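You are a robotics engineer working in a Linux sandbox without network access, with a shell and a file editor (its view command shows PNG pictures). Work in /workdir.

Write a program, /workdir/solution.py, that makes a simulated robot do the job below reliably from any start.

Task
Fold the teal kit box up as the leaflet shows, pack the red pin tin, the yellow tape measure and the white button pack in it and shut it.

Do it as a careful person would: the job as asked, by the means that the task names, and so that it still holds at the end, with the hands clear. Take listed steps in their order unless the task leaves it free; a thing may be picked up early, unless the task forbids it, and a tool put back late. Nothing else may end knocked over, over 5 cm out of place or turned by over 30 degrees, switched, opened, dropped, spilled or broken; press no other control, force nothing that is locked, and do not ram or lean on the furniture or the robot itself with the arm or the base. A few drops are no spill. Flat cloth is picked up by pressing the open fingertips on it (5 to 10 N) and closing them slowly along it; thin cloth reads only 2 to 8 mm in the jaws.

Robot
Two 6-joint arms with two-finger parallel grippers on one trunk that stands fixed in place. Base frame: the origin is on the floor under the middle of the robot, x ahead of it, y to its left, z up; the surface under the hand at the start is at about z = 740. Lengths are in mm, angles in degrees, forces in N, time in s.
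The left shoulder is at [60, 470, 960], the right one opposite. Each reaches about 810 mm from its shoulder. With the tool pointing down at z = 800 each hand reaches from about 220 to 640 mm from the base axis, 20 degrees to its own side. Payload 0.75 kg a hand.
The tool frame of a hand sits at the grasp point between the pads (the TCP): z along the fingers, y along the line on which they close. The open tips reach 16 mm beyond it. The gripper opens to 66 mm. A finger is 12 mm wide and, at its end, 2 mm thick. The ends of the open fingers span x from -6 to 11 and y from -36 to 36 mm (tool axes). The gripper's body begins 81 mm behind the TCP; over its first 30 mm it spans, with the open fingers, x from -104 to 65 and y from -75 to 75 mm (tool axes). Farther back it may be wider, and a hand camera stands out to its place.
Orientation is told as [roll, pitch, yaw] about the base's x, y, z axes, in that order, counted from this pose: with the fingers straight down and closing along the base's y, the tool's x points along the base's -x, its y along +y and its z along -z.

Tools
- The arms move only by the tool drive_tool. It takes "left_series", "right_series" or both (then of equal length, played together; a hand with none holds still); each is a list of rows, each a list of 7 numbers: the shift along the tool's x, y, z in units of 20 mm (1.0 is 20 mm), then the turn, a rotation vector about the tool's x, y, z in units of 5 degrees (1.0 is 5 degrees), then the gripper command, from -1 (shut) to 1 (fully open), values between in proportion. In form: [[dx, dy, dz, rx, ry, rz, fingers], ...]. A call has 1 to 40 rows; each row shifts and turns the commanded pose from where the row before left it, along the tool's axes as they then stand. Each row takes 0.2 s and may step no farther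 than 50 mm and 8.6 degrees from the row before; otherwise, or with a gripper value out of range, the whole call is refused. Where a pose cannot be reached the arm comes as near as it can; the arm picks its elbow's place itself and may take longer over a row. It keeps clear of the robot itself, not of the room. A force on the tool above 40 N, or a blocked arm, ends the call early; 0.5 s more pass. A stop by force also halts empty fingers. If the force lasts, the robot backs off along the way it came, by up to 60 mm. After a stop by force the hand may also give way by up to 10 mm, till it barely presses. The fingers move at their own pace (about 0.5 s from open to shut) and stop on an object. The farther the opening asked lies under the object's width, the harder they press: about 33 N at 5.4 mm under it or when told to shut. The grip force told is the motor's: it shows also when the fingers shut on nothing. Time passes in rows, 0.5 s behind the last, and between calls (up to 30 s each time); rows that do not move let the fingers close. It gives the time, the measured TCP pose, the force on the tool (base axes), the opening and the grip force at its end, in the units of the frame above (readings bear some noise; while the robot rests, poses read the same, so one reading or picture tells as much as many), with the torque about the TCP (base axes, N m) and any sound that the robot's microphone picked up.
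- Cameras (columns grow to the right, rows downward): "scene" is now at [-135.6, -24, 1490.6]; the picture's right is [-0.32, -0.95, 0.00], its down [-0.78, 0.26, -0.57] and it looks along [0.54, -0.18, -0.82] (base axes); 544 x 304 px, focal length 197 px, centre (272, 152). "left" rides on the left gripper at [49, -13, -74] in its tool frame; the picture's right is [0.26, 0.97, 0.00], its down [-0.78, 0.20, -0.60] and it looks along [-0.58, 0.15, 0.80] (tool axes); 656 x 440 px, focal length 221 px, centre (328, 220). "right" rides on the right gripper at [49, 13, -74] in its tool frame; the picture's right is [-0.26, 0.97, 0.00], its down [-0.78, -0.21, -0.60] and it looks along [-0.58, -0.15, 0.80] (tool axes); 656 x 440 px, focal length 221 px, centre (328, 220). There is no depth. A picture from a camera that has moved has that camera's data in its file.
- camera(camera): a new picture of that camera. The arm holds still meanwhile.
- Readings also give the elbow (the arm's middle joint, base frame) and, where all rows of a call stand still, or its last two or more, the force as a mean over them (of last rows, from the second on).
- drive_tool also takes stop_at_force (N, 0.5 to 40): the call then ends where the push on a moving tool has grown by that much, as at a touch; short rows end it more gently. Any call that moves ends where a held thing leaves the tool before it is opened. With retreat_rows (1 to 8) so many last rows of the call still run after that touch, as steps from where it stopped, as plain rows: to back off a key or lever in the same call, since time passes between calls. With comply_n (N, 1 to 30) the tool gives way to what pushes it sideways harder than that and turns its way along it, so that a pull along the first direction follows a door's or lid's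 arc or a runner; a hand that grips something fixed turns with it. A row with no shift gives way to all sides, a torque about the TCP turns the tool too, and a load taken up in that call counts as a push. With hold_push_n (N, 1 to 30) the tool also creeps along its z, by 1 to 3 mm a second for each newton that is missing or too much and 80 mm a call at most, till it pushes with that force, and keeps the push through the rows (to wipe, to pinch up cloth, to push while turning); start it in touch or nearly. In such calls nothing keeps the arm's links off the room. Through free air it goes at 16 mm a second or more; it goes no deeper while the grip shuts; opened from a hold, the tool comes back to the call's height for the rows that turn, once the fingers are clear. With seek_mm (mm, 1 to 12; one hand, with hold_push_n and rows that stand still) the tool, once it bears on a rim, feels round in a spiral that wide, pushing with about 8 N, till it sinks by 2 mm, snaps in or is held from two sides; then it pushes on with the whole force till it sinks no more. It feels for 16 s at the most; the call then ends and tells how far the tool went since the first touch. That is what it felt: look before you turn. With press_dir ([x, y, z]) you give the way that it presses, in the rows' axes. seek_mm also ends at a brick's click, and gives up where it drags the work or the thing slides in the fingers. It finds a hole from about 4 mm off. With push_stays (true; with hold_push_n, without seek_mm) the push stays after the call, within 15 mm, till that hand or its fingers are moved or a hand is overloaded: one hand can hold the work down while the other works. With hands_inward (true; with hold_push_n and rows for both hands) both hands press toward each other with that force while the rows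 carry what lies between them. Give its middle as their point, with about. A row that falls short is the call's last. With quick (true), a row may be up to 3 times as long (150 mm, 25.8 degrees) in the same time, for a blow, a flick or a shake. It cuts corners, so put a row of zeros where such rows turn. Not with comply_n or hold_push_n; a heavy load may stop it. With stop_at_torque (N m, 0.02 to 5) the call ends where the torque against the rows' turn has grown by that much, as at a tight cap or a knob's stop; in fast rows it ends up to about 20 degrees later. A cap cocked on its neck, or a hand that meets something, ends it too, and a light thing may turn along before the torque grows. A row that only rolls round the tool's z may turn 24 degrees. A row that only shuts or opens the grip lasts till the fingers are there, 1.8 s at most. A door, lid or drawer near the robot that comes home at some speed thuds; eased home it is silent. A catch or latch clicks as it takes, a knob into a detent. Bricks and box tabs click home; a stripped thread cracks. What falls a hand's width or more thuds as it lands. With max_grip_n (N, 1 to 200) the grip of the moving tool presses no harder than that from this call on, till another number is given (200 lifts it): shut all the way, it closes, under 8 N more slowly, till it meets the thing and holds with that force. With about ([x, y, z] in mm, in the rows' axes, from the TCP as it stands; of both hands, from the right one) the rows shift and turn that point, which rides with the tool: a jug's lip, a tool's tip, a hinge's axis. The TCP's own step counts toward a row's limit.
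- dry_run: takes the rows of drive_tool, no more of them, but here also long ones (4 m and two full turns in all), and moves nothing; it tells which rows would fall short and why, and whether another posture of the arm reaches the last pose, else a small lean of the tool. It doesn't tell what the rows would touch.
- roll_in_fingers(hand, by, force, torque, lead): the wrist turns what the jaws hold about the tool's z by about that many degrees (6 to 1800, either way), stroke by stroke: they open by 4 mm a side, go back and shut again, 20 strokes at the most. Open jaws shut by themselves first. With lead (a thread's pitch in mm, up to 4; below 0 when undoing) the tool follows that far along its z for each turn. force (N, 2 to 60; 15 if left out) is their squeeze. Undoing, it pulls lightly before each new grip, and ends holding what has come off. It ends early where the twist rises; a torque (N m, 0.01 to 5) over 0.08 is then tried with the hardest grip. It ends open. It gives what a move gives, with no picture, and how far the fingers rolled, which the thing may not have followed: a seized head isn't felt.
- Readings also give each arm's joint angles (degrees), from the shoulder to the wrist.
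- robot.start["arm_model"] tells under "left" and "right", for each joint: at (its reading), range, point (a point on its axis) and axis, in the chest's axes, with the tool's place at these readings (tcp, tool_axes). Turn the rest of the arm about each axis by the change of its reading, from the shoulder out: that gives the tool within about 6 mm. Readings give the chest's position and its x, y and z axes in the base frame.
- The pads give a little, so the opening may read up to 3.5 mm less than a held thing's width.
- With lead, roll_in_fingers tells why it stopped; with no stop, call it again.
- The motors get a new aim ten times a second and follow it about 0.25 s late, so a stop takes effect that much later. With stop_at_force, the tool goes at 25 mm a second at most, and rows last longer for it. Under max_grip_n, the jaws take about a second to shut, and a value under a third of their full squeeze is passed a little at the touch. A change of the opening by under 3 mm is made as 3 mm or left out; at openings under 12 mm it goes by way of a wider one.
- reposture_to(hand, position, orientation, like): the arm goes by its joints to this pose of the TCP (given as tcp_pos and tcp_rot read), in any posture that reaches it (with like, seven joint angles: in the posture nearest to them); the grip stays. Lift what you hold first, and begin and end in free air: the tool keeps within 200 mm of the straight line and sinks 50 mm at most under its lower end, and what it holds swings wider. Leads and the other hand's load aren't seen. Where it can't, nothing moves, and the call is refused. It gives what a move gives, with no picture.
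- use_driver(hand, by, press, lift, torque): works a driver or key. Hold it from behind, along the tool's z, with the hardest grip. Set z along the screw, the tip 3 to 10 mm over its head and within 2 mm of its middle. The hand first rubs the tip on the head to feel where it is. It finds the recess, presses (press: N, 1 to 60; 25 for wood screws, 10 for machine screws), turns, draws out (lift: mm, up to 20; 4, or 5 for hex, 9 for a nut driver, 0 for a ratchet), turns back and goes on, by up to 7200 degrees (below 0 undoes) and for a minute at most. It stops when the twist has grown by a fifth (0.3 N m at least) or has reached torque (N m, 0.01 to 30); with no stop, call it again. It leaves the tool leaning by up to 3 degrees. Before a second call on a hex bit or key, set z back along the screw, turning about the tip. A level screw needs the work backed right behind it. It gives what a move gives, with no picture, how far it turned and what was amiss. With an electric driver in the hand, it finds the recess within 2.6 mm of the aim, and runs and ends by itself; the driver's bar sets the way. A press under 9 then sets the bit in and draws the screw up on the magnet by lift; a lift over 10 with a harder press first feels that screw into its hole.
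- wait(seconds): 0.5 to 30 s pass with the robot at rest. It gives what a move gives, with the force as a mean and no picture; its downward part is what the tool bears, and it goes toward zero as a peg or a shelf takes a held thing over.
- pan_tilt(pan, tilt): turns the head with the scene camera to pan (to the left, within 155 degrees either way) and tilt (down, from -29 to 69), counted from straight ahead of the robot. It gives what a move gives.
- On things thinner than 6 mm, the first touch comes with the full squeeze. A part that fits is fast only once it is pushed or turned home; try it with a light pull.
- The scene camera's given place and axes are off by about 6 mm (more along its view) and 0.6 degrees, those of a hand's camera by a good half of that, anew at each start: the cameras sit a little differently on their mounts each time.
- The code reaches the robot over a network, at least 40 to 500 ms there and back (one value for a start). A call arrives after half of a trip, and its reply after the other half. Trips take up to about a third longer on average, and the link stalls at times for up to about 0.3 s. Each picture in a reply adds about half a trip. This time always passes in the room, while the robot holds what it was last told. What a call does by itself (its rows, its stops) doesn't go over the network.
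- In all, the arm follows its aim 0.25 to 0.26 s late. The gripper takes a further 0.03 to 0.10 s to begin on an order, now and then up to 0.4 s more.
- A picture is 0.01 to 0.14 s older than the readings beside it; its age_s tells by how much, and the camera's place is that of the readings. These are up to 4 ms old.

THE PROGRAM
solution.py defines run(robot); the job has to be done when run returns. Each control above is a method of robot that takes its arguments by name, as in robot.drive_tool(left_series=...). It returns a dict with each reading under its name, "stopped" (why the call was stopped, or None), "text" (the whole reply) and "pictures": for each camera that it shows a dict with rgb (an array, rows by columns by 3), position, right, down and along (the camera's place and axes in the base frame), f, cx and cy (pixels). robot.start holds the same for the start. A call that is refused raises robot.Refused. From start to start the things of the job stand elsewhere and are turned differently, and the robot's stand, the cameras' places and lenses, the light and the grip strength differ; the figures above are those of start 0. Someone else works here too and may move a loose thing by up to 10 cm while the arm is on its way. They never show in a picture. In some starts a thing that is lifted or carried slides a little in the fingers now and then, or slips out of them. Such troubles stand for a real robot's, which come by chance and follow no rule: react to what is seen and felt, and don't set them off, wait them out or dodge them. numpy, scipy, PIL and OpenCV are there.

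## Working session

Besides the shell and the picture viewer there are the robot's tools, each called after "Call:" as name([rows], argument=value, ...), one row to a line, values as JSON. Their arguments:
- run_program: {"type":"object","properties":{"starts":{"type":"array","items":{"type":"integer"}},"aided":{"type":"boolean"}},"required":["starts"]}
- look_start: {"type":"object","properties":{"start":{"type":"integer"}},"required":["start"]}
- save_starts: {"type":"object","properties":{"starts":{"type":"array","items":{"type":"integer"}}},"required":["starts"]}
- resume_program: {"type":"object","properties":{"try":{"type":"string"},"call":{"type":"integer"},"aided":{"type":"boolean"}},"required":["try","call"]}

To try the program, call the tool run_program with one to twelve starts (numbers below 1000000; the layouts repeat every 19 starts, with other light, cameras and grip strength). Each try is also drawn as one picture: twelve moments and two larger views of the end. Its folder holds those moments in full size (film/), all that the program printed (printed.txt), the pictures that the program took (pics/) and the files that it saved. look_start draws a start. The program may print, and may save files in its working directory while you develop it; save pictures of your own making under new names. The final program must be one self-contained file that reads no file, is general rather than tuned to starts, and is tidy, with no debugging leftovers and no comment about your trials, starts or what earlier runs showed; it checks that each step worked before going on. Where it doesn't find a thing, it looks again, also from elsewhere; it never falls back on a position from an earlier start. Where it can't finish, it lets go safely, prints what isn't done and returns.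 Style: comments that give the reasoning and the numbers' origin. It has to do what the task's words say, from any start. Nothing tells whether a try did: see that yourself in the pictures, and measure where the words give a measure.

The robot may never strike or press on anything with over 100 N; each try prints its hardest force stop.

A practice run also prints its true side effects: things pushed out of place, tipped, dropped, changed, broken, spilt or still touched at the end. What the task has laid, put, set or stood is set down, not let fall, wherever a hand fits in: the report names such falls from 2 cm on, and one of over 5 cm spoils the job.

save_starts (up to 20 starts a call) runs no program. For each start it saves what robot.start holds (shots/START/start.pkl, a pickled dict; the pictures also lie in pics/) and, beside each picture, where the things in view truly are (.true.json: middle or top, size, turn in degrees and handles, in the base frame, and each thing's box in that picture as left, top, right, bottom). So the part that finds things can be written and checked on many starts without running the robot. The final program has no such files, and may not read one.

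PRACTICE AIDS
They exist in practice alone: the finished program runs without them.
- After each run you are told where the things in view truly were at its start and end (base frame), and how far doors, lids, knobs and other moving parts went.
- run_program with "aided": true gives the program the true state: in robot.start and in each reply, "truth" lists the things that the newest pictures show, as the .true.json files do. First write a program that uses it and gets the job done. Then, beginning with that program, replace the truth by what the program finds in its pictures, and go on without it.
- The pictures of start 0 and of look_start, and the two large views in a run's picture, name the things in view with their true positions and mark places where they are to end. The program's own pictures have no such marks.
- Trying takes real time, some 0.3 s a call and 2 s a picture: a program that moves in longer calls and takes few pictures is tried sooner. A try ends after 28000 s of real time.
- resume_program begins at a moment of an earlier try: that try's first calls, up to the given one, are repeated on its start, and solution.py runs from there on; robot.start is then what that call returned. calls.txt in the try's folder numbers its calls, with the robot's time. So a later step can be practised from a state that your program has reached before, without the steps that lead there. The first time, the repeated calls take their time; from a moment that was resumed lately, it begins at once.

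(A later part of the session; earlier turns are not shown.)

```bash
cd /workdir/dev; ls -la; wc -l *.py
```

```text
total 224
drwxr-xr-x 2 agent agent  4096 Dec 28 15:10 .
drwxr-xr-x 9 agent agent  4096 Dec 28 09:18 ..
-rw-r--r-- 1 agent agent  9082 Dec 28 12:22 a_core.py
-rw-r--r-- 1 agent agent 14426 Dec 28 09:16 b_vision.py
-rw-r--r-- 1 agent agent  5032 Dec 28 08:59 ba.py
-rwxr-xr-x 1 agent agent   164 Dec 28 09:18 build.sh
-rw-r--r-- 1 agent agent  9120 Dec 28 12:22 c_motion.py
-rw-r--r-- 1 agent agent  2154 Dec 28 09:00 cal.py
-rw-r--r-- 1 agent agent  7543 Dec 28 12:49 d_1room.py
-rw-r--r-- 1 agent agent  6147 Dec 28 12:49 d_2place.py
-rw-r--r-- 1 agent agent  6857 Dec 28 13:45 d_3stroke.py
-rw-r--r-- 1 agent agent  8303 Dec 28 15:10 d_4tray.py
-rw-r--r-- 1 agent agent  3640 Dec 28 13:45 devtools.py
-rw-r--r-- 1 agent agent  2331 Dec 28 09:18 e1.py
-rw-r--r-- 1 agent agent  2109 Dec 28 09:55 e2.py
-rw-r--r-- 1 agent agent  3033 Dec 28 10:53 e3.py
-rw-r--r-- 1 agent agent  1834 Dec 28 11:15 e4.py
-rw-r--r-- 1 agent agent  1360 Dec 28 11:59 e5.py
-rw-r--r-- 1 agent agent  2948 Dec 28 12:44 e6.py
-rw-r--r-- 1 agent agent   697 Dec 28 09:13 env.py
-rw-r--r-- 1 agent agent  3257 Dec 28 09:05 fing.py
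-rw-r--r-- 1 agent agent  1209 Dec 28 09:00 hinges.py
-rw-r--r-- 1 agent agent  2331 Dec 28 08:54 kin.py
-rwxr-xr-x 1 agent agent   163 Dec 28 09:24 lg
-rw-r--r-- 1 agent agent   794 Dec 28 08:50 lib0.py
-rw-r--r-- 1 agent agent  1609 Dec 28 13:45 lib1.py
-rw-r--r-- 1 agent agent  1326 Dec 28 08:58 mont.py
-rw-r--r-- 1 agent agent   228 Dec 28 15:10 off.py
-rw-r--r-- 1 agent agent   348 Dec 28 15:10 r.py
-rw-r--r-- 1 agent agent  1162 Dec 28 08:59 rect.py
-rw-r--r-- 1 agent agent  2667 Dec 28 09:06 rob0.py
-rw-r--r-- 1 agent agent  1235 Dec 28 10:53 stiff.py
-rw-r--r-- 1 agent agent   936 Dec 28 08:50 t1.py
-rw-r--r-- 1 agent agent  1481 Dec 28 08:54 t2.py
-rw-r--r-- 1 agent agent   613 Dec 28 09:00 t3.py
-rw-r--r-- 1 agent agent  1254 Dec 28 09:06 t4.py
-rw-r--r-- 1 agent agent  1414 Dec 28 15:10 t5.py
-rw-r--r-- 1 agent agent   762 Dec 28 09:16 test1.py
-rw-r--r-- 1 agent agent   756 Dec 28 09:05 trk.py
-rw-r--r-- 1 agent agent   497 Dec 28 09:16 trk2.py
-rw-r--r-- 1 agent agent   584 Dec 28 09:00 trueposes.npy
-rw-r--r-- 1 agent agent   914 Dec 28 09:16 util.py
   220 a_core.py
   277 b_vision.py
    70 ba.py
   186 c_motion.py
    26 cal.py
   156 d_1room.py
   110 d_2place.py
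   131 d_3stroke.py
   149 d_4tray.py
    52 devtools.py
    31 e1.py
    33 e2.py
    42 e3.py
    26 e4.py
    20 e5.py
    40 e6.py
    13 env.py
    45 fing.py
    22 hinges.py
    41 kin.py
    17 lib0.py
    23 lib1.py
    20 mont.py
     5 off.py
    10 r.py
    17 rect.py
    46 rob0.py
    27 stiff.py
    19 t1.py
    22 t2.py
    14 t3.py
    25 t4.py
    19 t5.py
    11 test1.py
    13 trk.py
     9 trk2.py
    15 util.py
  2002 total
```

```bash
cd /workdir/dev; cat a_core.py
```

```text
import re

import cv2
import numpy as np
from scipy.ndimage import map_coordinates
from scipy.optimize import least_squares
from scipy.spatial.transform import Rotation

X, Y, Z = np.eye(3)
HANDS = ('left', 'right')
TABLE = 740.0


class Failed(Exception):
    """A step did not work, even when tried again."""


def vec(*values):
    return np.array(values, float)


def unit(v):
    return np.asarray(v, float) / np.linalg.norm(v)


def rot(axis, degrees):
    """The matrix of a turn about a unit axis."""
    x, y, z = axis
    c, s = np.cos(np.radians(degrees)), np.sin(np.radians(degrees))
    return c * np.eye(3) + s * np.array([[0, -z, y], [z, 0, -x], [-y, x, 0]]) + (1 - c) * np.outer(axis, axis)


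def turn_by(rotvec):
    return Rotation.from_rotvec(np.radians(rotvec)).as_matrix()


def turn_of(R):
    return np.degrees(Rotation.from_matrix(R).as_rotvec())


def wrap(degrees):
    return (degrees + 180.0) % 360.0 - 180.0


# ---------------------------------------------------------------------------------------------
# The arms. Link lengths and joint ranges are those of robot.start["arm_model"].
# ---------------------------------------------------------------------------------------------
UPPER_ARM = vec(59.55, 0, 300)
FOREARM = 300.0
WRIST_TO_TCP = 199.8
JOINT_RANGE = np.array([[-175, 175], [-104, 70], [2, 178], [-175, 175], [-105, 126], [-175, 175]], float)
FLANGE = np.array([[0, 0, 1], [0, 1, 0], [-1, 0, 0]], float)
FINGERS_DOWN = np.diag([-1.0, 1.0, -1.0])
# The middle of the fingers' ends in the tool frame. All poses of the plan are poses of this point.
TIP = vec(4.3, 0, 16.3)
SIDE = {'left': 1, 'right': -1}


def shoulder(hand):
    return vec(60, 470 * SIDE[hand], 960)


def chain(hand, q):
    """The TCP's place and axes, and a point and the axis of each joint, at the joint angles q."""
    s, p = SIDE[hand], shoulder(hand)
    R = rot(Z, -s * q[0]) @ rot(Y, q[1])
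    joints = [(p, -s * Z), (p, R[:, 1])]
    p, R = p + R @ UPPER_ARM, R @ rot(Y, q[2] - 90)
    joints.append((p, R[:, 1]))
    p, R = p + FOREARM * R[:, 0], R @ rot(X, -s * q[3])
    joints += [(p, -s * R[:, 0]), (p, R[:, 1])]
    R = R @ rot(Y, q[4]) @ rot(X, -s * q[5])
    joints.append((p, -s * R[:, 0]))
    return p + WRIST_TO_TCP * R[:, 0], R @ FLANGE, joints


def joint_angles(hand, p, R):
    """The joint angles, elbow up and wrist bent forward, that put the TCP at a pose; None if too far."""
    s = SIDE[hand]
    w = p - WRIST_TO_TCP * R[:, 2] - shoulder(hand)
    a, b, d = np.linalg.norm(UPPER_ARM), FOREARM, np.linalg.norm(w)
    if not 20 < d < a + b:
        return None
    heading = np.degrees(np.arctan2(w[1], w[0]))
    rise = np.arctan2(w[2], np.hypot(w[0], w[1]))
    upper = np.degrees(rise + np.arccos((a * a + d * d - b * b) / (2 * a * d)))
    fore = np.degrees(rise - np.arccos((b * b + d * d - a * a) / (2 * b * d)))
    lift = 90 - upper - np.degrees(np.arctan2(UPPER_ARM[0], UPPER_ARM[2]))
    M = (rot(Z, heading) @ rot(Y, -fore)).T @ R @ FLANGE.T
    roll, bend, spin = np.degrees([np.arctan2(M[1, 0], -M[2, 0]), np.arccos(np.clip(M[0, 0], -1, 1)),
                                   np.arctan2(M[0, 1], M[0, 2])])
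    return vec(-s * heading, lift, 90 - fore - lift, -s * roll, bend, -s * spin)


def read_pose(reply, hand):
    R = Rotation.from_euler('xyz', reply[hand + '_tcp_rot'], degrees=True).as_matrix() @ FINGERS_DOWN
    return np.array(reply[hand + '_tcp_pos'], float), R


def tool_axes(along, closing):
    """Tool axes with the fingers pointing along one direction and closing (nearly) along another."""
    z = unit(along)
    y = unit(closing - z * (z @ closing))
    return np.column_stack([np.cross(y, z), y, z])


class Calibration:
    """What lies between an arm's readings and its true pose: the zeros of its six joints (degrees),
    a shift of its foot (mm), and the shift and turn of the camera on its mount."""
    SPREAD = np.r_[[2.5] * 6, [5.0] * 3, [3.0] * 3, [0.3] * 3]

    def __init__(self, hand, values=None):
        self.hand = hand
        self.values = np.zeros(15) if values is None else values

    def tip(self, q):
        p, R, _ = chain(self.hand, q + self.values[:6])
        return p + self.values[6:9] + R @ TIP, R

    def joints(self, p, R):
        q = joint_angles(self.hand, p - R @ TIP - self.values[6:9], R)
        return None if q is None else q - self.values[:6]

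    def mount(self):
        """The camera's place and its axes (right, down, along) in the tool frame, as the task gives them."""
        s = SIDE[self.hand]
        along = unit(vec(-0.575, 0.1525 * s, 0.8038))
        right = unit(np.cross(along, Z) * -1)
        axes = np.column_stack([-right, np.cross(along, -right), along])
        return vec(49, -13 * s, -73.8) + self.values[9:12], turn_by(self.values[12:]) @ axes

    def camera(self, q):
        p, R = self.tip(q)
        place, axes = self.mount()
        return p + R @ (place - TIP), R @ axes


# ---------------------------------------------------------------------------------------------
# The box. Its frame has u across the blank, v from the front wall toward the lid, and its origin
# on the table under the middle of the floor. The outlines are measured on the flat blank (mm).
# ---------------------------------------------------------------------------------------------
CARD = 2.9
HALF_WIDTH, HALF_DEPTH, WALL = 89.0, 76.6, 51.0
EAR_CREASE, EAR_END = 73.3, 132.5
TOP_CREASE, INNER_CREASE, INNER_END = -127.7, -134.4, -182.7
LID_CREASE, TUCK_CREASE, TUCK_END = 127.6, 271.3, 315.4
WING_CREASE, WING_END = 84.5, 127.7


class Panel:
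    """A stiff piece of the blank. It turns about a crease that runs through a point, and lies on
    the outward side of it; a positive angle lifts it off the table."""

    def __init__(self, name, parent, crease, outward, outline):
        self.name, self.parent = name, parent
        self.crease, self.outward = vec(*crease, CARD / 2), vec(*outward, 0)
        self.axis = np.cross(self.outward, Z)
        outline = np.array(outline, float)
        area = np.sum(outline[:, 0] * np.roll(outline[:, 1], -1) - outline[:, 1] * np.roll(outline[:, 0], -1))
        self.outline = outline if area > 0 else outline[::-1]


def make_panels():
    def both(half):
        return half + [(-u, v) for u, v in half[::-1]]

    panels = [
        Panel('floor', None, (0, 0), (0, 0), both([(89.8, -HALF_DEPTH), (89.8, HALF_DEPTH)])),
        Panel('front', 'floor', (0, -HALF_DEPTH), (0, -1), both([(89.8, TOP_CREASE), (89.8, -HALF_DEPTH)])),
        Panel('top', 'front', (0, TOP_CREASE), (0, -1), both([(89.8, INNER_CREASE), (89.8, TOP_CREASE)])),
        Panel('inner', 'top', (0, INNER_CREASE), (0, -1), both([(83.2, INNER_END), (86.1, INNER_CREASE)])),
        Panel('back', 'floor', (0, HALF_DEPTH), (0, 1), both([(89.8, HALF_DEPTH), (89.8, LID_CREASE)])),
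        Panel('lid', 'back', (0, LID_CREASE), (0, 1), both([(85, LID_CREASE), (85, TUCK_CREASE)])),
        Panel('tuck', 'lid', (0, TUCK_CREASE), (0, 1), both([(80.3, TUCK_CREASE), (68.2, TUCK_END)]))]
    for name, s in (('far', 1), ('near', -1)):
        panels.append(Panel(name, 'floor', (s * HALF_WIDTH, 0), (s, 0), [
            (s * u, v) for u, v in [(HALF_WIDTH, -74), (140, -74), (140, 74), (HALF_WIDTH, 74)]]))
        for end, t in (('front', -1), ('back', 1)):
            panels.append(Panel(f'{name} {end} ear', name, (0, t * EAR_CREASE), (0, t), [
                (s * u, t * v) for u, v in [(91.7, EAR_CREASE), (138.1, EAR_CREASE), (138.1, 112.7),
                                            (128.1, EAR_END), (91.7, EAR_END)]]))
        panels.append(Panel(f'{name} wing', 'lid', (s * WING_CREASE, 0), (s, 0), [
            (s * u, v) for u, v in [(WING_CREASE, 135.2), (96.8, 138.9), (108.8, 150), (118.1, 164.4),
                                    (WING_END, 181.5), (WING_END, 248.8), (WING_CREASE, 265.9)]]))
    return {panel.name: panel for panel in panels}


PANELS = make_panels()


class Box:
    """Where the box lies (x, y, yaw) and how far each crease is folded (degrees), by name."""

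    def __init__(self, state):
        self.state = {**{name: 0.0 for name in PANELS if name != 'floor'}, **state}
        self.R = rot(Z, self.state['yaw'])
        self.origin = vec(self.state['x'], self.state['y'], TABLE)
        self._frames = {'floor': (self.origin, self.R)}

    def __getitem__(self, name):
        return self.state[name]

    def but(self, changes):
        return Box({**self.state, **changes})

    def frame(self, name):
        """The shift and turn that take a point of the flat blank to its place on this panel."""
        if name not in self._frames:
            panel = PANELS[name]
            p, R = self.frame(panel.parent)
            turned = R @ rot(panel.axis, self.state[name])
            self._frames[name] = (p + (R - turned) @ panel.crease, turned)
        return self._frames[name]

    def at(self, u, v, height=0.0, panel='floor'):
        p, R = self.frame(panel)
        return p + R @ vec(u, v, height)

    def local(self, point):
        return (point - self.origin) @ self.R
```

```bash
cd /workdir/dev; cat c_motion.py
```

```text
# ---------------------------------------------------------------------------------------------
# Moving. Plans are made for the true fingertips; the calibration turns them into joint angles,
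# and the command leads those by each joint's sag and friction.
# ---------------------------------------------------------------------------------------------
FULL_OPENING = 66.0
# Motor torque for each degree that a joint is held off its command (N m).
JOINT_STIFFNESS = vec(1.2, 3.9, 3.3, 0.3, 1.8, 0.3)


class Pose:
    """Where the fingertips are to be: their middle, the tool's axes, their opening (mm), and the
    force (N) and moment (N mm) with which they are to bear on what they touch there."""

    def __init__(self, p, R, opening, push=(0, 0, 0), twist=(0, 0, 0)):
        self.p, self.R, self.opening = np.array(p, float), R, opening
        self.push, self.twist = np.array(push, float), np.array(twist, float)

    def but(self, **changes):
        return Pose(**{**vars(self), **changes})

    def shifted(self, by):
        return self.but(p=self.p + by)

    def turned(self, axis, degrees, about):
        R = rot(axis, degrees)
        return self.but(p=about + R @ (self.p - about), R=R @ self.R)

    def finger(self, direction):
        """The tip of the finger that lies toward a direction."""
        return self.p + self.R[:, 1] * np.sign(self.R[:, 1] @ direction) * self.opening / 2

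    def steps_to(self, other, step):
        """How many rows lead to another pose, at step mm a row (a degree counts as 4 mm)."""
        turn = np.linalg.norm(turn_of(other.R @ self.R.T))
        return int(np.ceil(max(np.linalg.norm(other.p - self.p), 4 * turn, abs(other.opening - self.opening) / 2,
                               np.linalg.norm(other.push - self.push), 1e-6) / step))

    def toward(self, other, share):
        between = {key: value + (vars(other)[key] - value) * share for key, value in vars(self).items()}
        return Pose(**{**between, 'R': turn_by(turn_of(other.R @ self.R.T) * share) @ self.R})


def aim(heading, elevation, spin=0.0):
    """Tool axes for fingers that point toward a heading and so many degrees below the level. With no
    spin they close level and the hand camera is underneath; with 90 they close in an upright plane."""
    return rot(Z, heading) @ rot(Y, elevation - 90) @ rot(Z, spin) @ FINGERS_DOWN


class Arm:
    def __init__(self, hand, reply):
        self.hand, self.cal = hand, Calibration(hand)
        # For each joint: its steady lag and its lag by friction (degrees), and how sure these are.
        self.lag = np.column_stack([np.zeros(6), [0.3, 0.65, 0.55, 0.1, 0.15, 0.4]])
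        self.doubt = np.tile(np.diag([0.5, 0.2]) ** 2, (6, 1, 1))
        self.read(reply)
        self.restart(reply)

    def read(self, reply):
        self.q = joint_angles(self.hand, *read_pose(reply, self.hand))
        self.opening = reply[self.hand + '_opening']
        self.force = np.array(reply[self.hand + '_contact_force'])

    def restart(self, reply):
        """At the start and after a stop, the robot takes the measured pose as its command."""
        self.command = read_pose(reply, self.hand)
        self.goal, self.sense = self.pose, np.zeros(6)
        self.doubt[:, 0, 0] += 0.3 ** 2

    @property
    def pose(self):
        return Pose(*self.cal.tip(self.q), self.opening)

    def joints(self, pose, margin=1.0):
        q = self.cal.joints(pose.p, pose.R)
        if q is None or np.any(q < JOINT_RANGE[:, 0] + margin) or np.any(q > JOINT_RANGE[:, 1] - margin):
            return None
        return q

    def give(self, q, pose):
        """How far the joints yield to the load on the fingertips."""
        p, R, joints = chain(self.hand, q)
        points, axes = np.array(joints).transpose(1, 0, 2)
        return np.sum(axes * (np.cross(p + R @ TIP - points, pose.push) + pose.twist), 1) / 1000 / JOINT_STIFFNESS

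    def rows(self, path):
        """The rows of drive_tool for a list of poses. Keeps track of the command that they leave."""
        rows, last = [], self.q
        for pose in path:
            q = self.joints(pose)
            if q is None:
                raise Failed(f'the {self.hand} arm does not reach {np.round(pose.p)}')
            self.sense = np.clip(self.sense + (q - last) / 0.08, -1, 1)
            self.lead = self.lag[:, 0] + self.lag[:, 1] * self.sense
            p, R, _ = chain(self.hand, q + self.lead + self.give(q, pose))
            shift, turn = (p - self.command[0]) @ self.command[1], turn_of(self.command[1].T @ R)
            # A row may be 50 mm and 8.6 degrees long; what is cut off here, the next row makes up for.
            share = min(1, 49 / max(np.linalg.norm(shift), 1), 8.4 / max(np.linalg.norm(turn), 1))
            self.command = (self.command[0] + self.command[1] @ shift * share, self.command[1] @ turn_by(turn * share))
            grip = np.clip(2 * pose.opening / FULL_OPENING - 1, -1, 1)
            rows.append([float(v) for v in (*(shift * share / 20), *(turn * share / 5), grip)])
            self.doubt[:, 0, 0] += 0.04 ** 2 * np.linalg.norm(shift) / 10
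            self.goal, last = pose, q
        return rows

    def learn(self, before):
        """After a move through free air, a Kalman filter takes the miss of each joint into its lags."""
        behind = joint_angles(self.hand, *self.command) - self.q
        # With the wrist nearly straight, its two rolls cannot be told apart.
        for j in range(6) if self.q[4] > 20 else (0, 1, 2):
            seen = vec(1, self.sense[j])
            surprise = behind[j] - seen @ self.lag[j]
            slid = (self.q[j] - before[j]) * self.sense[j] > 0.05
            if abs(self.sense[j]) == 1 and (slid or surprise * self.sense[j] > 0):
                gain = self.doubt[j] @ seen / (seen @ self.doubt[j] @ seen + 0.1 ** 2)
                self.lag[j] += gain * surprise
                self.lag[j, 1] = np.clip(self.lag[j, 1], 0, 1.3)
                self.doubt[j] += np.diag([0.04, 0.015]) ** 2 - np.outer(gain, seen @ self.doubt[j])


class Body:
    """The robot: both arms and the cameras."""

    def __init__(self, robot):
        self.robot, self.reply = robot, robot.start
        self.arms = {hand: Arm(hand, robot.start) for hand in HANDS}
        self.scene_error = np.zeros(6)
        self.heard = ''

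    def play(self, paths, free=False, **options):
        """Runs a list of poses, one for each row, on one or both hands. Tells whether it ran to its end."""
        count, first = max(map(len, paths.values())), 0
        paths = {hand: path + path[-1:] * (count - len(path)) for hand, path in paths.items()}
        while first < count:
            before = {hand: self.arms[hand].q for hand in paths}
            series = {hand + '_series': self.arms[hand].rows(path[first:first + 40]) for hand, path in paths.items()}
            self.reply = self.robot.drive_tool(**series, **options)
            text = self.reply['text']
            self.heard += text
            for arm in self.arms.values():
                arm.read(self.reply)
            if self.reply['stopped'] or 'approached as far as' in text:
                for hand in paths:
                    self.arms[hand].restart(self.reply)
                # A flap that slides off a finger counts as a lost load; that is no reason to stop.
                lost = re.search(r'stopped in row (\d+).*left the tool', text)
                if not lost or free:
                    return False
                first += max(int(lost.group(1)) - 2, 1)
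                continue
            for hand in paths if free else ():
                self.arms[hand].learn(before[hand])
            first += 40
        return True

    def path(self, hand, poses, step):
        path, last = [], self.arms[hand].goal
        for pose in poses:
            count = last.steps_to(pose, step)
            path += [last.toward(pose, (i + 1) / count) for i in range(count)]
            last = pose
        return path

    def move(self, hand, *poses, step=4.0, **options):
        """Takes a hand through poses at step mm a row, where it may touch things."""
        return self.play({hand: self.path(hand, poses, step)}, **options)

    def fly(self, hand, *poses, step=20.0, within=None):
        """Takes a hand through poses in free air, and then closes in on the last to within so many mm."""
        arm, path = self.arms[hand], self.path(hand, poses, step)
        done = self.play({hand: path + path[-1:]}, free=True)
        for _ in range(4):
            if not done or within is None or np.linalg.norm(arm.pose.p - poses[-1].p) < within:
                break
            done = self.play({hand: [poses[-1]] * 2}, free=True)
        return done

    def look(self, name):
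        picture = self.robot.camera(camera=name)['pictures'][name]
        if name not in HANDS:
            return View(name, picture)
        return View(name, picture, self.arms[name].q, self.arms[name].opening)

    def camera(self, view):
        return self.arms[view.name].cal.camera(view.q) if view.name in HANDS else moved(view.given, self.scene_error)
```

```bash
cd /workdir/dev; cat d_1room.py d_2place.py
```

```text
# ---------------------------------------------------------------------------------------------
# Keeping clear. The hand is a few blocks in the tool frame, as (x, |y|, distance behind the tips).
# ---------------------------------------------------------------------------------------------
HAND_BLOCKS = np.array([[[-30, -1, 97], [31, 75, 141]],      # the rail of the fingers
                        [[28, -1, 81], [61, 34, 108]],       # the hand camera
                        [[-108, -1, 111], [-28, 23, 158]],   # the housing opposite to it
                        [[-36, -1, 141], [32, 34, 240]]],    # the wrist
                       float)
BLOCK_POINTS = np.array([(x, y, -back) for low, high in HAND_BLOCKS for x in (low[0], high[0])
                         for y in (-high[1], 0, high[1]) for back in (low[2], high[2])])
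# The robot stops a hand that, by its own readings, comes nearer to its deck than this x, below this height.
DECK_EDGE, DECK_TOP = 177.0, 885.0


def block_gap(points, low, high):
    """The least distance of some points from a block; below 0 if one is inside."""
    beyond = np.maximum(low - points, points - high)
    return (np.linalg.norm(np.maximum(beyond, 0), axis=1) + np.minimum(beyond.max(1), 0)).min(initial=np.inf)


def hand_gap(pose, points):
    """How far the nearest of some points is from a hand. A finger is a wedge 51 mm long."""
    local = (points - pose.p) @ pose.R * [1, 1, -1]
    local[:, 1] = np.abs(local[:, 1])
    k = np.clip(local[:, 2:], 0, 51)
    finger = (vec(-4.7, pose.opening / 2, 0) + k * [-0.37, 0.1, 0], vec(4.7, pose.opening / 2 + 2.3, 97) + k * [0.41, 0.42, 0])
    return min(block_gap(local, low, high) for low, high in (finger, *HAND_BLOCKS))


def hand_points(pose):
    """The corners of a hand's blocks and of its fingers' broad ends, and last its two tips."""
    y = pose.opening / 2
    fingers = [(x, s * (y + 24), -51) for x in (-24, 26) for s in (1, -1)] + [(0, y + 2, 0), (0, -y - 2, 0)]
    return pose.p + np.vstack([BLOCK_POINTS, fingers]) @ pose.R.T


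def hands_gap(a, b):
    """The margin between two hands; the robot itself keeps them some 15 mm apart."""
    return min(hand_gap(a, hand_points(b)), hand_gap(b, hand_points(a))) - 20


def box_points(box, without=()):
    """Points along the edges of the box's panels."""
    frames = [(box.frame(name), EDGES[name][0]) for name in PANELS if name not in without]
    return np.vstack([p + points @ R.T for (p, R), points in frames])


def raised(box, without=()):
    points = box_points(box, without)
    return points[points[:, 2] > TABLE + 8]


class Leaflet:
    """It stands on a foot line 420 mm long, is 265 mm high and leans back by 30 degrees."""

    def __init__(self, foot, yaw):
        self.foot, self.R = vec(foot[0], foot[1], TABLE), rot(Z, yaw)
        up = np.linspace(0, 1, 30)[:, None]
        rims = [up * [153, 0, 265] + [0, s * 210, 0] for s in (1, -1)] + [(2 * up - 1) * [0, 210, 0] + [153, 0, 265]]
        self.rim = self.foot + np.vstack(rims) @ self.R.T

    def gap(self, points):
        local = (points - self.foot) @ self.R
        local[:, 0] = local[:, 0] * np.cos(np.radians(30)) - local[:, 2] / 2
        return block_gap(local, vec(0, -210, -50), vec(400, 210, 265))


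class Board:
    """The notions board, 100 by 270 mm, taken as high as the things on it."""

    def __init__(self, centre, yaw):
        self.centre, self.R = vec(centre[0], centre[1], TABLE), rot(Z, yaw)

    def gap(self, points):
        return block_gap((points - self.centre) @ self.R, vec(-50, -135, -50), vec(50, 135, 31))


class Room:
    """The robot among the things on the table: what leaves room, and how a hand gets somewhere."""
    PARK = {hand: Pose((330, 560 * s, 1000), aim(-20 * s, 80), FULL_OPENING) for hand, s in SIDE.items()}

    def __init__(self, body):
        self.body, self.arms = body, body.arms
        self.box = self.leaflet = self.board = None

    def margin(self, hand, pose, points):
        """The least margin (mm) that a pose leaves to the joints' limits, the furnishings and some points."""
        arm = self.arms[hand]
        q = arm.cal.joints(pose.p, pose.R)
        if q is None:
            return -100.0
        # A joint's degree counts as 3 mm; 4 degrees stay in hand for sag and pressing.
        reach = 3 * (np.minimum(q - JOINT_RANGE[:, 0], JOINT_RANGE[:, 1] - q).min() - 4)
        if reach < -12:
            return reach
        p, R, joints = chain(hand, q + arm.lag[:, 0] + arm.give(q, pose))
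        corners = hand_points(pose)
        both = np.vstack([corners + 10 * X, hand_points(pose.but(p=p + R @ TIP, R=R))])
        deck = np.maximum(both[:, 0] - DECK_EDGE, both[:, 2] - DECK_TOP).min()
        points = np.vstack([points, self.leaflet.rim])
        elbow, wrist = joints[2][0], joints[3][0]
        along = np.clip((points - wrist) @ (elbow - wrist) / FOREARM ** 2, 0, 1)
        forearm = np.linalg.norm(points - wrist - along[:, None] * (elbow - wrist), axis=1).min() - 40
        return min(reach, deck, forearm, corners[:-2, 2].min() - TABLE, hand_gap(pose, points),
                   self.leaflet.gap(corners), self.board.gap(corners[:-2]))

    def lying_margin(self, box):
        """The margin that the box itself leaves to the leaflet and the board."""
        points = box_points(box)[::3]
        return min(self.leaflet.gap(points), self.board.gap(points))

    def route(self, hand, pose):
        """Poses that lead up, over and down to a pose, by the lowest way that is clear."""
        arm, points, other = self.arms[hand], raised(self.box), self.arms[HANDS[hand == 'left']].goal
        start, best = arm.goal.but(push=0 * Z, twist=0 * Z), None

        def margin(at):
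            return min(self.margin(hand, at, points), hands_gap(at, other), hand_points(at)[:, 2].min() - TABLE)

        enough = min(15, margin(start), margin(pose)) - 2
        for height in (0, 820, 870, 930, 1010, 1080):
            ends = [end.shifted(max(height - end.p[2], 0) * Z) for end in (start, pose)]
            q = [arm.joints(end) for end in ends]
            if q[0] is None or q[1] is None:
                continue
            count = max(ends[0].steps_to(ends[1], 20), int(np.abs(q[1] - q[0]).max() / 6) + 1)
            over = [Pose(*arm.cal.tip(q[0] + (q[1] - q[0]) * t), start.opening + (pose.opening - start.opening) * t)
                    for t in np.linspace(0, 1, count + 1)]
            worst = min(map(margin, over + [start.toward(ends[0], 0.5), pose.toward(ends[1], 0.5)]))
            if best is None or worst > best[0]:
                best = (worst, over + [pose])
            if worst >= enough:
                break
        if best is None or best[0] < min(enough, 0) - 8:
            raise Failed(f'there is no clear way for the {hand} hand')
        return best[1]

    def go(self, hand, pose, within=None):
        if not self.body.fly(hand, *self.route(hand, pose), step=30, within=within):
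            raise Failed(f'the {hand} hand was stopped on its way')

    def park(self, hand):
        if np.linalg.norm(self.arms[hand].goal.p - self.PARK[hand].p) > 5:
            self.go(hand, self.PARK[hand])


def touching(point, R, opening=0.0, push=(0, 0, 0)):
    """The pose in which the lower corner of the fingertips rests on a point."""
    return Pose(point - R[:, 0] * np.clip(-8 * R[2, 0], -1, 1) * 4.7, R, opening, push)


def facing(hand, point):
    """The heading from a hand's shoulder to a point."""
    return np.degrees(np.arctan2(*(point - shoulder(hand))[1::-1]))


# ---------------------------------------------------------------------------------------------
# Placing the box. The strip between the deck and the leaflet is hardly wider than the blank, so
# before a step the box is slid, if need be, to the nearest place that leaves room for that step.
# ---------------------------------------------------------------------------------------------
# Fingers hold on card about twice as well as card holds on the table (0.8 against 0.4).
TABLE_FRICTION, SLIDING_PRESS = 0.4, 9.0


class Placer(Room):
    def handles(self, hand, boxes):
        """Where a hand can press on the box at each of its placings: margin and poses."""
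        box = boxes[0]
        if hand == 'left':
            spots = [(u, v) for v in (200, 150, 250) for u in (0, 45, -45)]
        else:
            spots = [(u, v) for v in ((-105,) if box['front'] < 3 else ()) + (-30, 20) for u in (0, 45, -45)]
        points, best = [raised(placed) for placed in boxes], (-np.inf, None)
        for u, v in spots:
            for elevation in (85, 72, 58, 46):
                R = aim(facing(hand, box.at(u, v)), elevation)
                poses = [touching(placed.at(u, v, CARD), R, 0, -SLIDING_PRESS * Z) for placed in boxes]
                margin = min(self.margin(hand, poses[i], points[i]) for i in (0, -1))
                if margin > best[0]:
                    best = (margin, poses)
                if margin > 10:
                    return best
        return best

    def slide_path(self, target):
        """Placings that lead from the box's to the target, past the leaflet and the board: margin and list."""
        keys = ('x', 'y', 'yaw')
        a, b = (np.array([box[key] for key in keys]) for box in (self.box, target))
        near = min(a[0], b[0])
        best, allowed = (-np.inf, None), min(self.lying_margin(self.box), self.lying_margin(target), 5) - 2
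        for via in (a, vec(near, b[1], a[2]), vec(near, a[1], b[2]), vec(near, max(a[1], b[1]), max(a[2], b[2]))):
            path = [a]
            for end in (via, b):
                count = int(np.ceil(np.linalg.norm((end - path[-1]) * [1, 1, 4]) / 6))
                path += list(np.linspace(path[-1], end, count + 1)[1:])
            boxes = [self.box.but(dict(zip(keys, placing))) for placing in path]
            margin = min(map(self.lying_margin, boxes[::2])) - allowed
            if margin > best[0]:
                best = (margin, boxes)
            if margin >= 0:
                break
        return best

    def slide(self, target):
        """Both hands press on the box and take it to the target."""
        boxes = self.slide_path(target)[1]
        paths = {hand: self.handles(hand, boxes)[1] for hand in HANDS}
        for hand in HANDS:
            self.go(hand, paths[hand][0].but(push=0 * Z).shifted(12 * Z), within=2)
        self.body.play({hand: self.body.path(hand, [path[0].but(push=0 * Z), path[0]], 3) for hand, path in paths.items()})
        pulling = {}
        for hand, path in paths.items():
            ways = [(b.p - a.p) / max(np.linalg.norm(b.p - a.p), 2) for a, b in zip(path, path[1:])]
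            pulling[hand] = [pose.but(push=pose.push + way * TABLE_FRICTION * SLIDING_PRESS) for pose, way in zip(path[1:], ways)]
        self.body.play(pulling)
        # The arms are soft, so they are led on by what they still lack.
        for _ in range(3):
            lack = {hand: (paths[hand][-1].p - self.arms[hand].pose.p) * [1, 1, 0] for hand in HANDS}
            log('   lack', lack)
            if max(map(np.linalg.norm, lack.values())) < 2.5:
                break
            self.body.play({hand: self.body.path(hand, [self.arms[hand].goal.shifted(lack[hand])], 3) for hand in HANDS})
        ends = {hand: paths[hand][-1].but(p=self.arms[hand].pose.p) for hand in HANDS}
        self.body.play({hand: self.body.path(hand, [end, end.but(push=0 * Z), end.but(push=0 * Z).shifted(25 * Z)], 5)
                        for hand, end in ends.items()})
        self.box = target

    def best_place(self, need):
        """The nearest placing of the box at which need(box) and the box itself leave a margin."""
        box = self.box
        grid = np.stack(np.meshgrid(np.arange(270, 470, 6.0), np.arange(-20, 381, 20.0), np.arange(-35, 26, 5.0)), -1).reshape(-1, 3)
        # The table ends 375 mm before the leaflet. A square box near the middle suits the later steps best.
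        grid = grid[grid[:, 0] >= min(box['x'], self.leaflet.foot[0] - 240)]
        cost = (np.linalg.norm((grid - [box['x'], box['y'], box['yaw']]) * [1, 1, 4], axis=1)
                + 0.6 * np.linalg.norm((grid - [380, 110, 0]) * [0.3, 1, 4], axis=1))
        best = (-np.inf, None)
        for (x, y, yaw), price in zip(grid[cost.argsort()], np.sort(cost)):
            # Margins count up to 12 mm, and each mm of margin is worth 25 mm of sliding.
            if 12 - price / 25 <= best[0]:
                break
            target, worth = box.but(dict(x=x, y=y, yaw=yaw)), 12 - price / 25
            for measure in (self.lying_margin, need, lambda b: min(self.handles(hand, [box, b])[0] for hand in HANDS) + 6,
                            lambda b: 12 + 2 * self.slide_path(b)[0]):
                worth = min(worth, measure(target) - price / 25)
                if worth <= max(best[0], -10 - price / 25):
                    break
            else:
                best = (worth, target)
        return best[1]

    def make_room(self, need):
        """Slides the box until need(box), the margin of the next step, is not below zero."""
        for attempt in range(5):
            if need(self.box) >= 0:
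                return
            t0 = time.time()
            target = self.best_place(need)
            if target is None:
                break
            log('SLIDE', round(need(self.box)), 'to', target['x'], target['y'], target['yaw'], 'need', round(need(target)), 'lying', round(self.lying_margin(target)), 'cpu', round(time.time() - t0, 1))
            self.slide(target)
            self.observe()
        if need(self.box) < -4:
            raise Failed('there is no room on the table for the next step')
```

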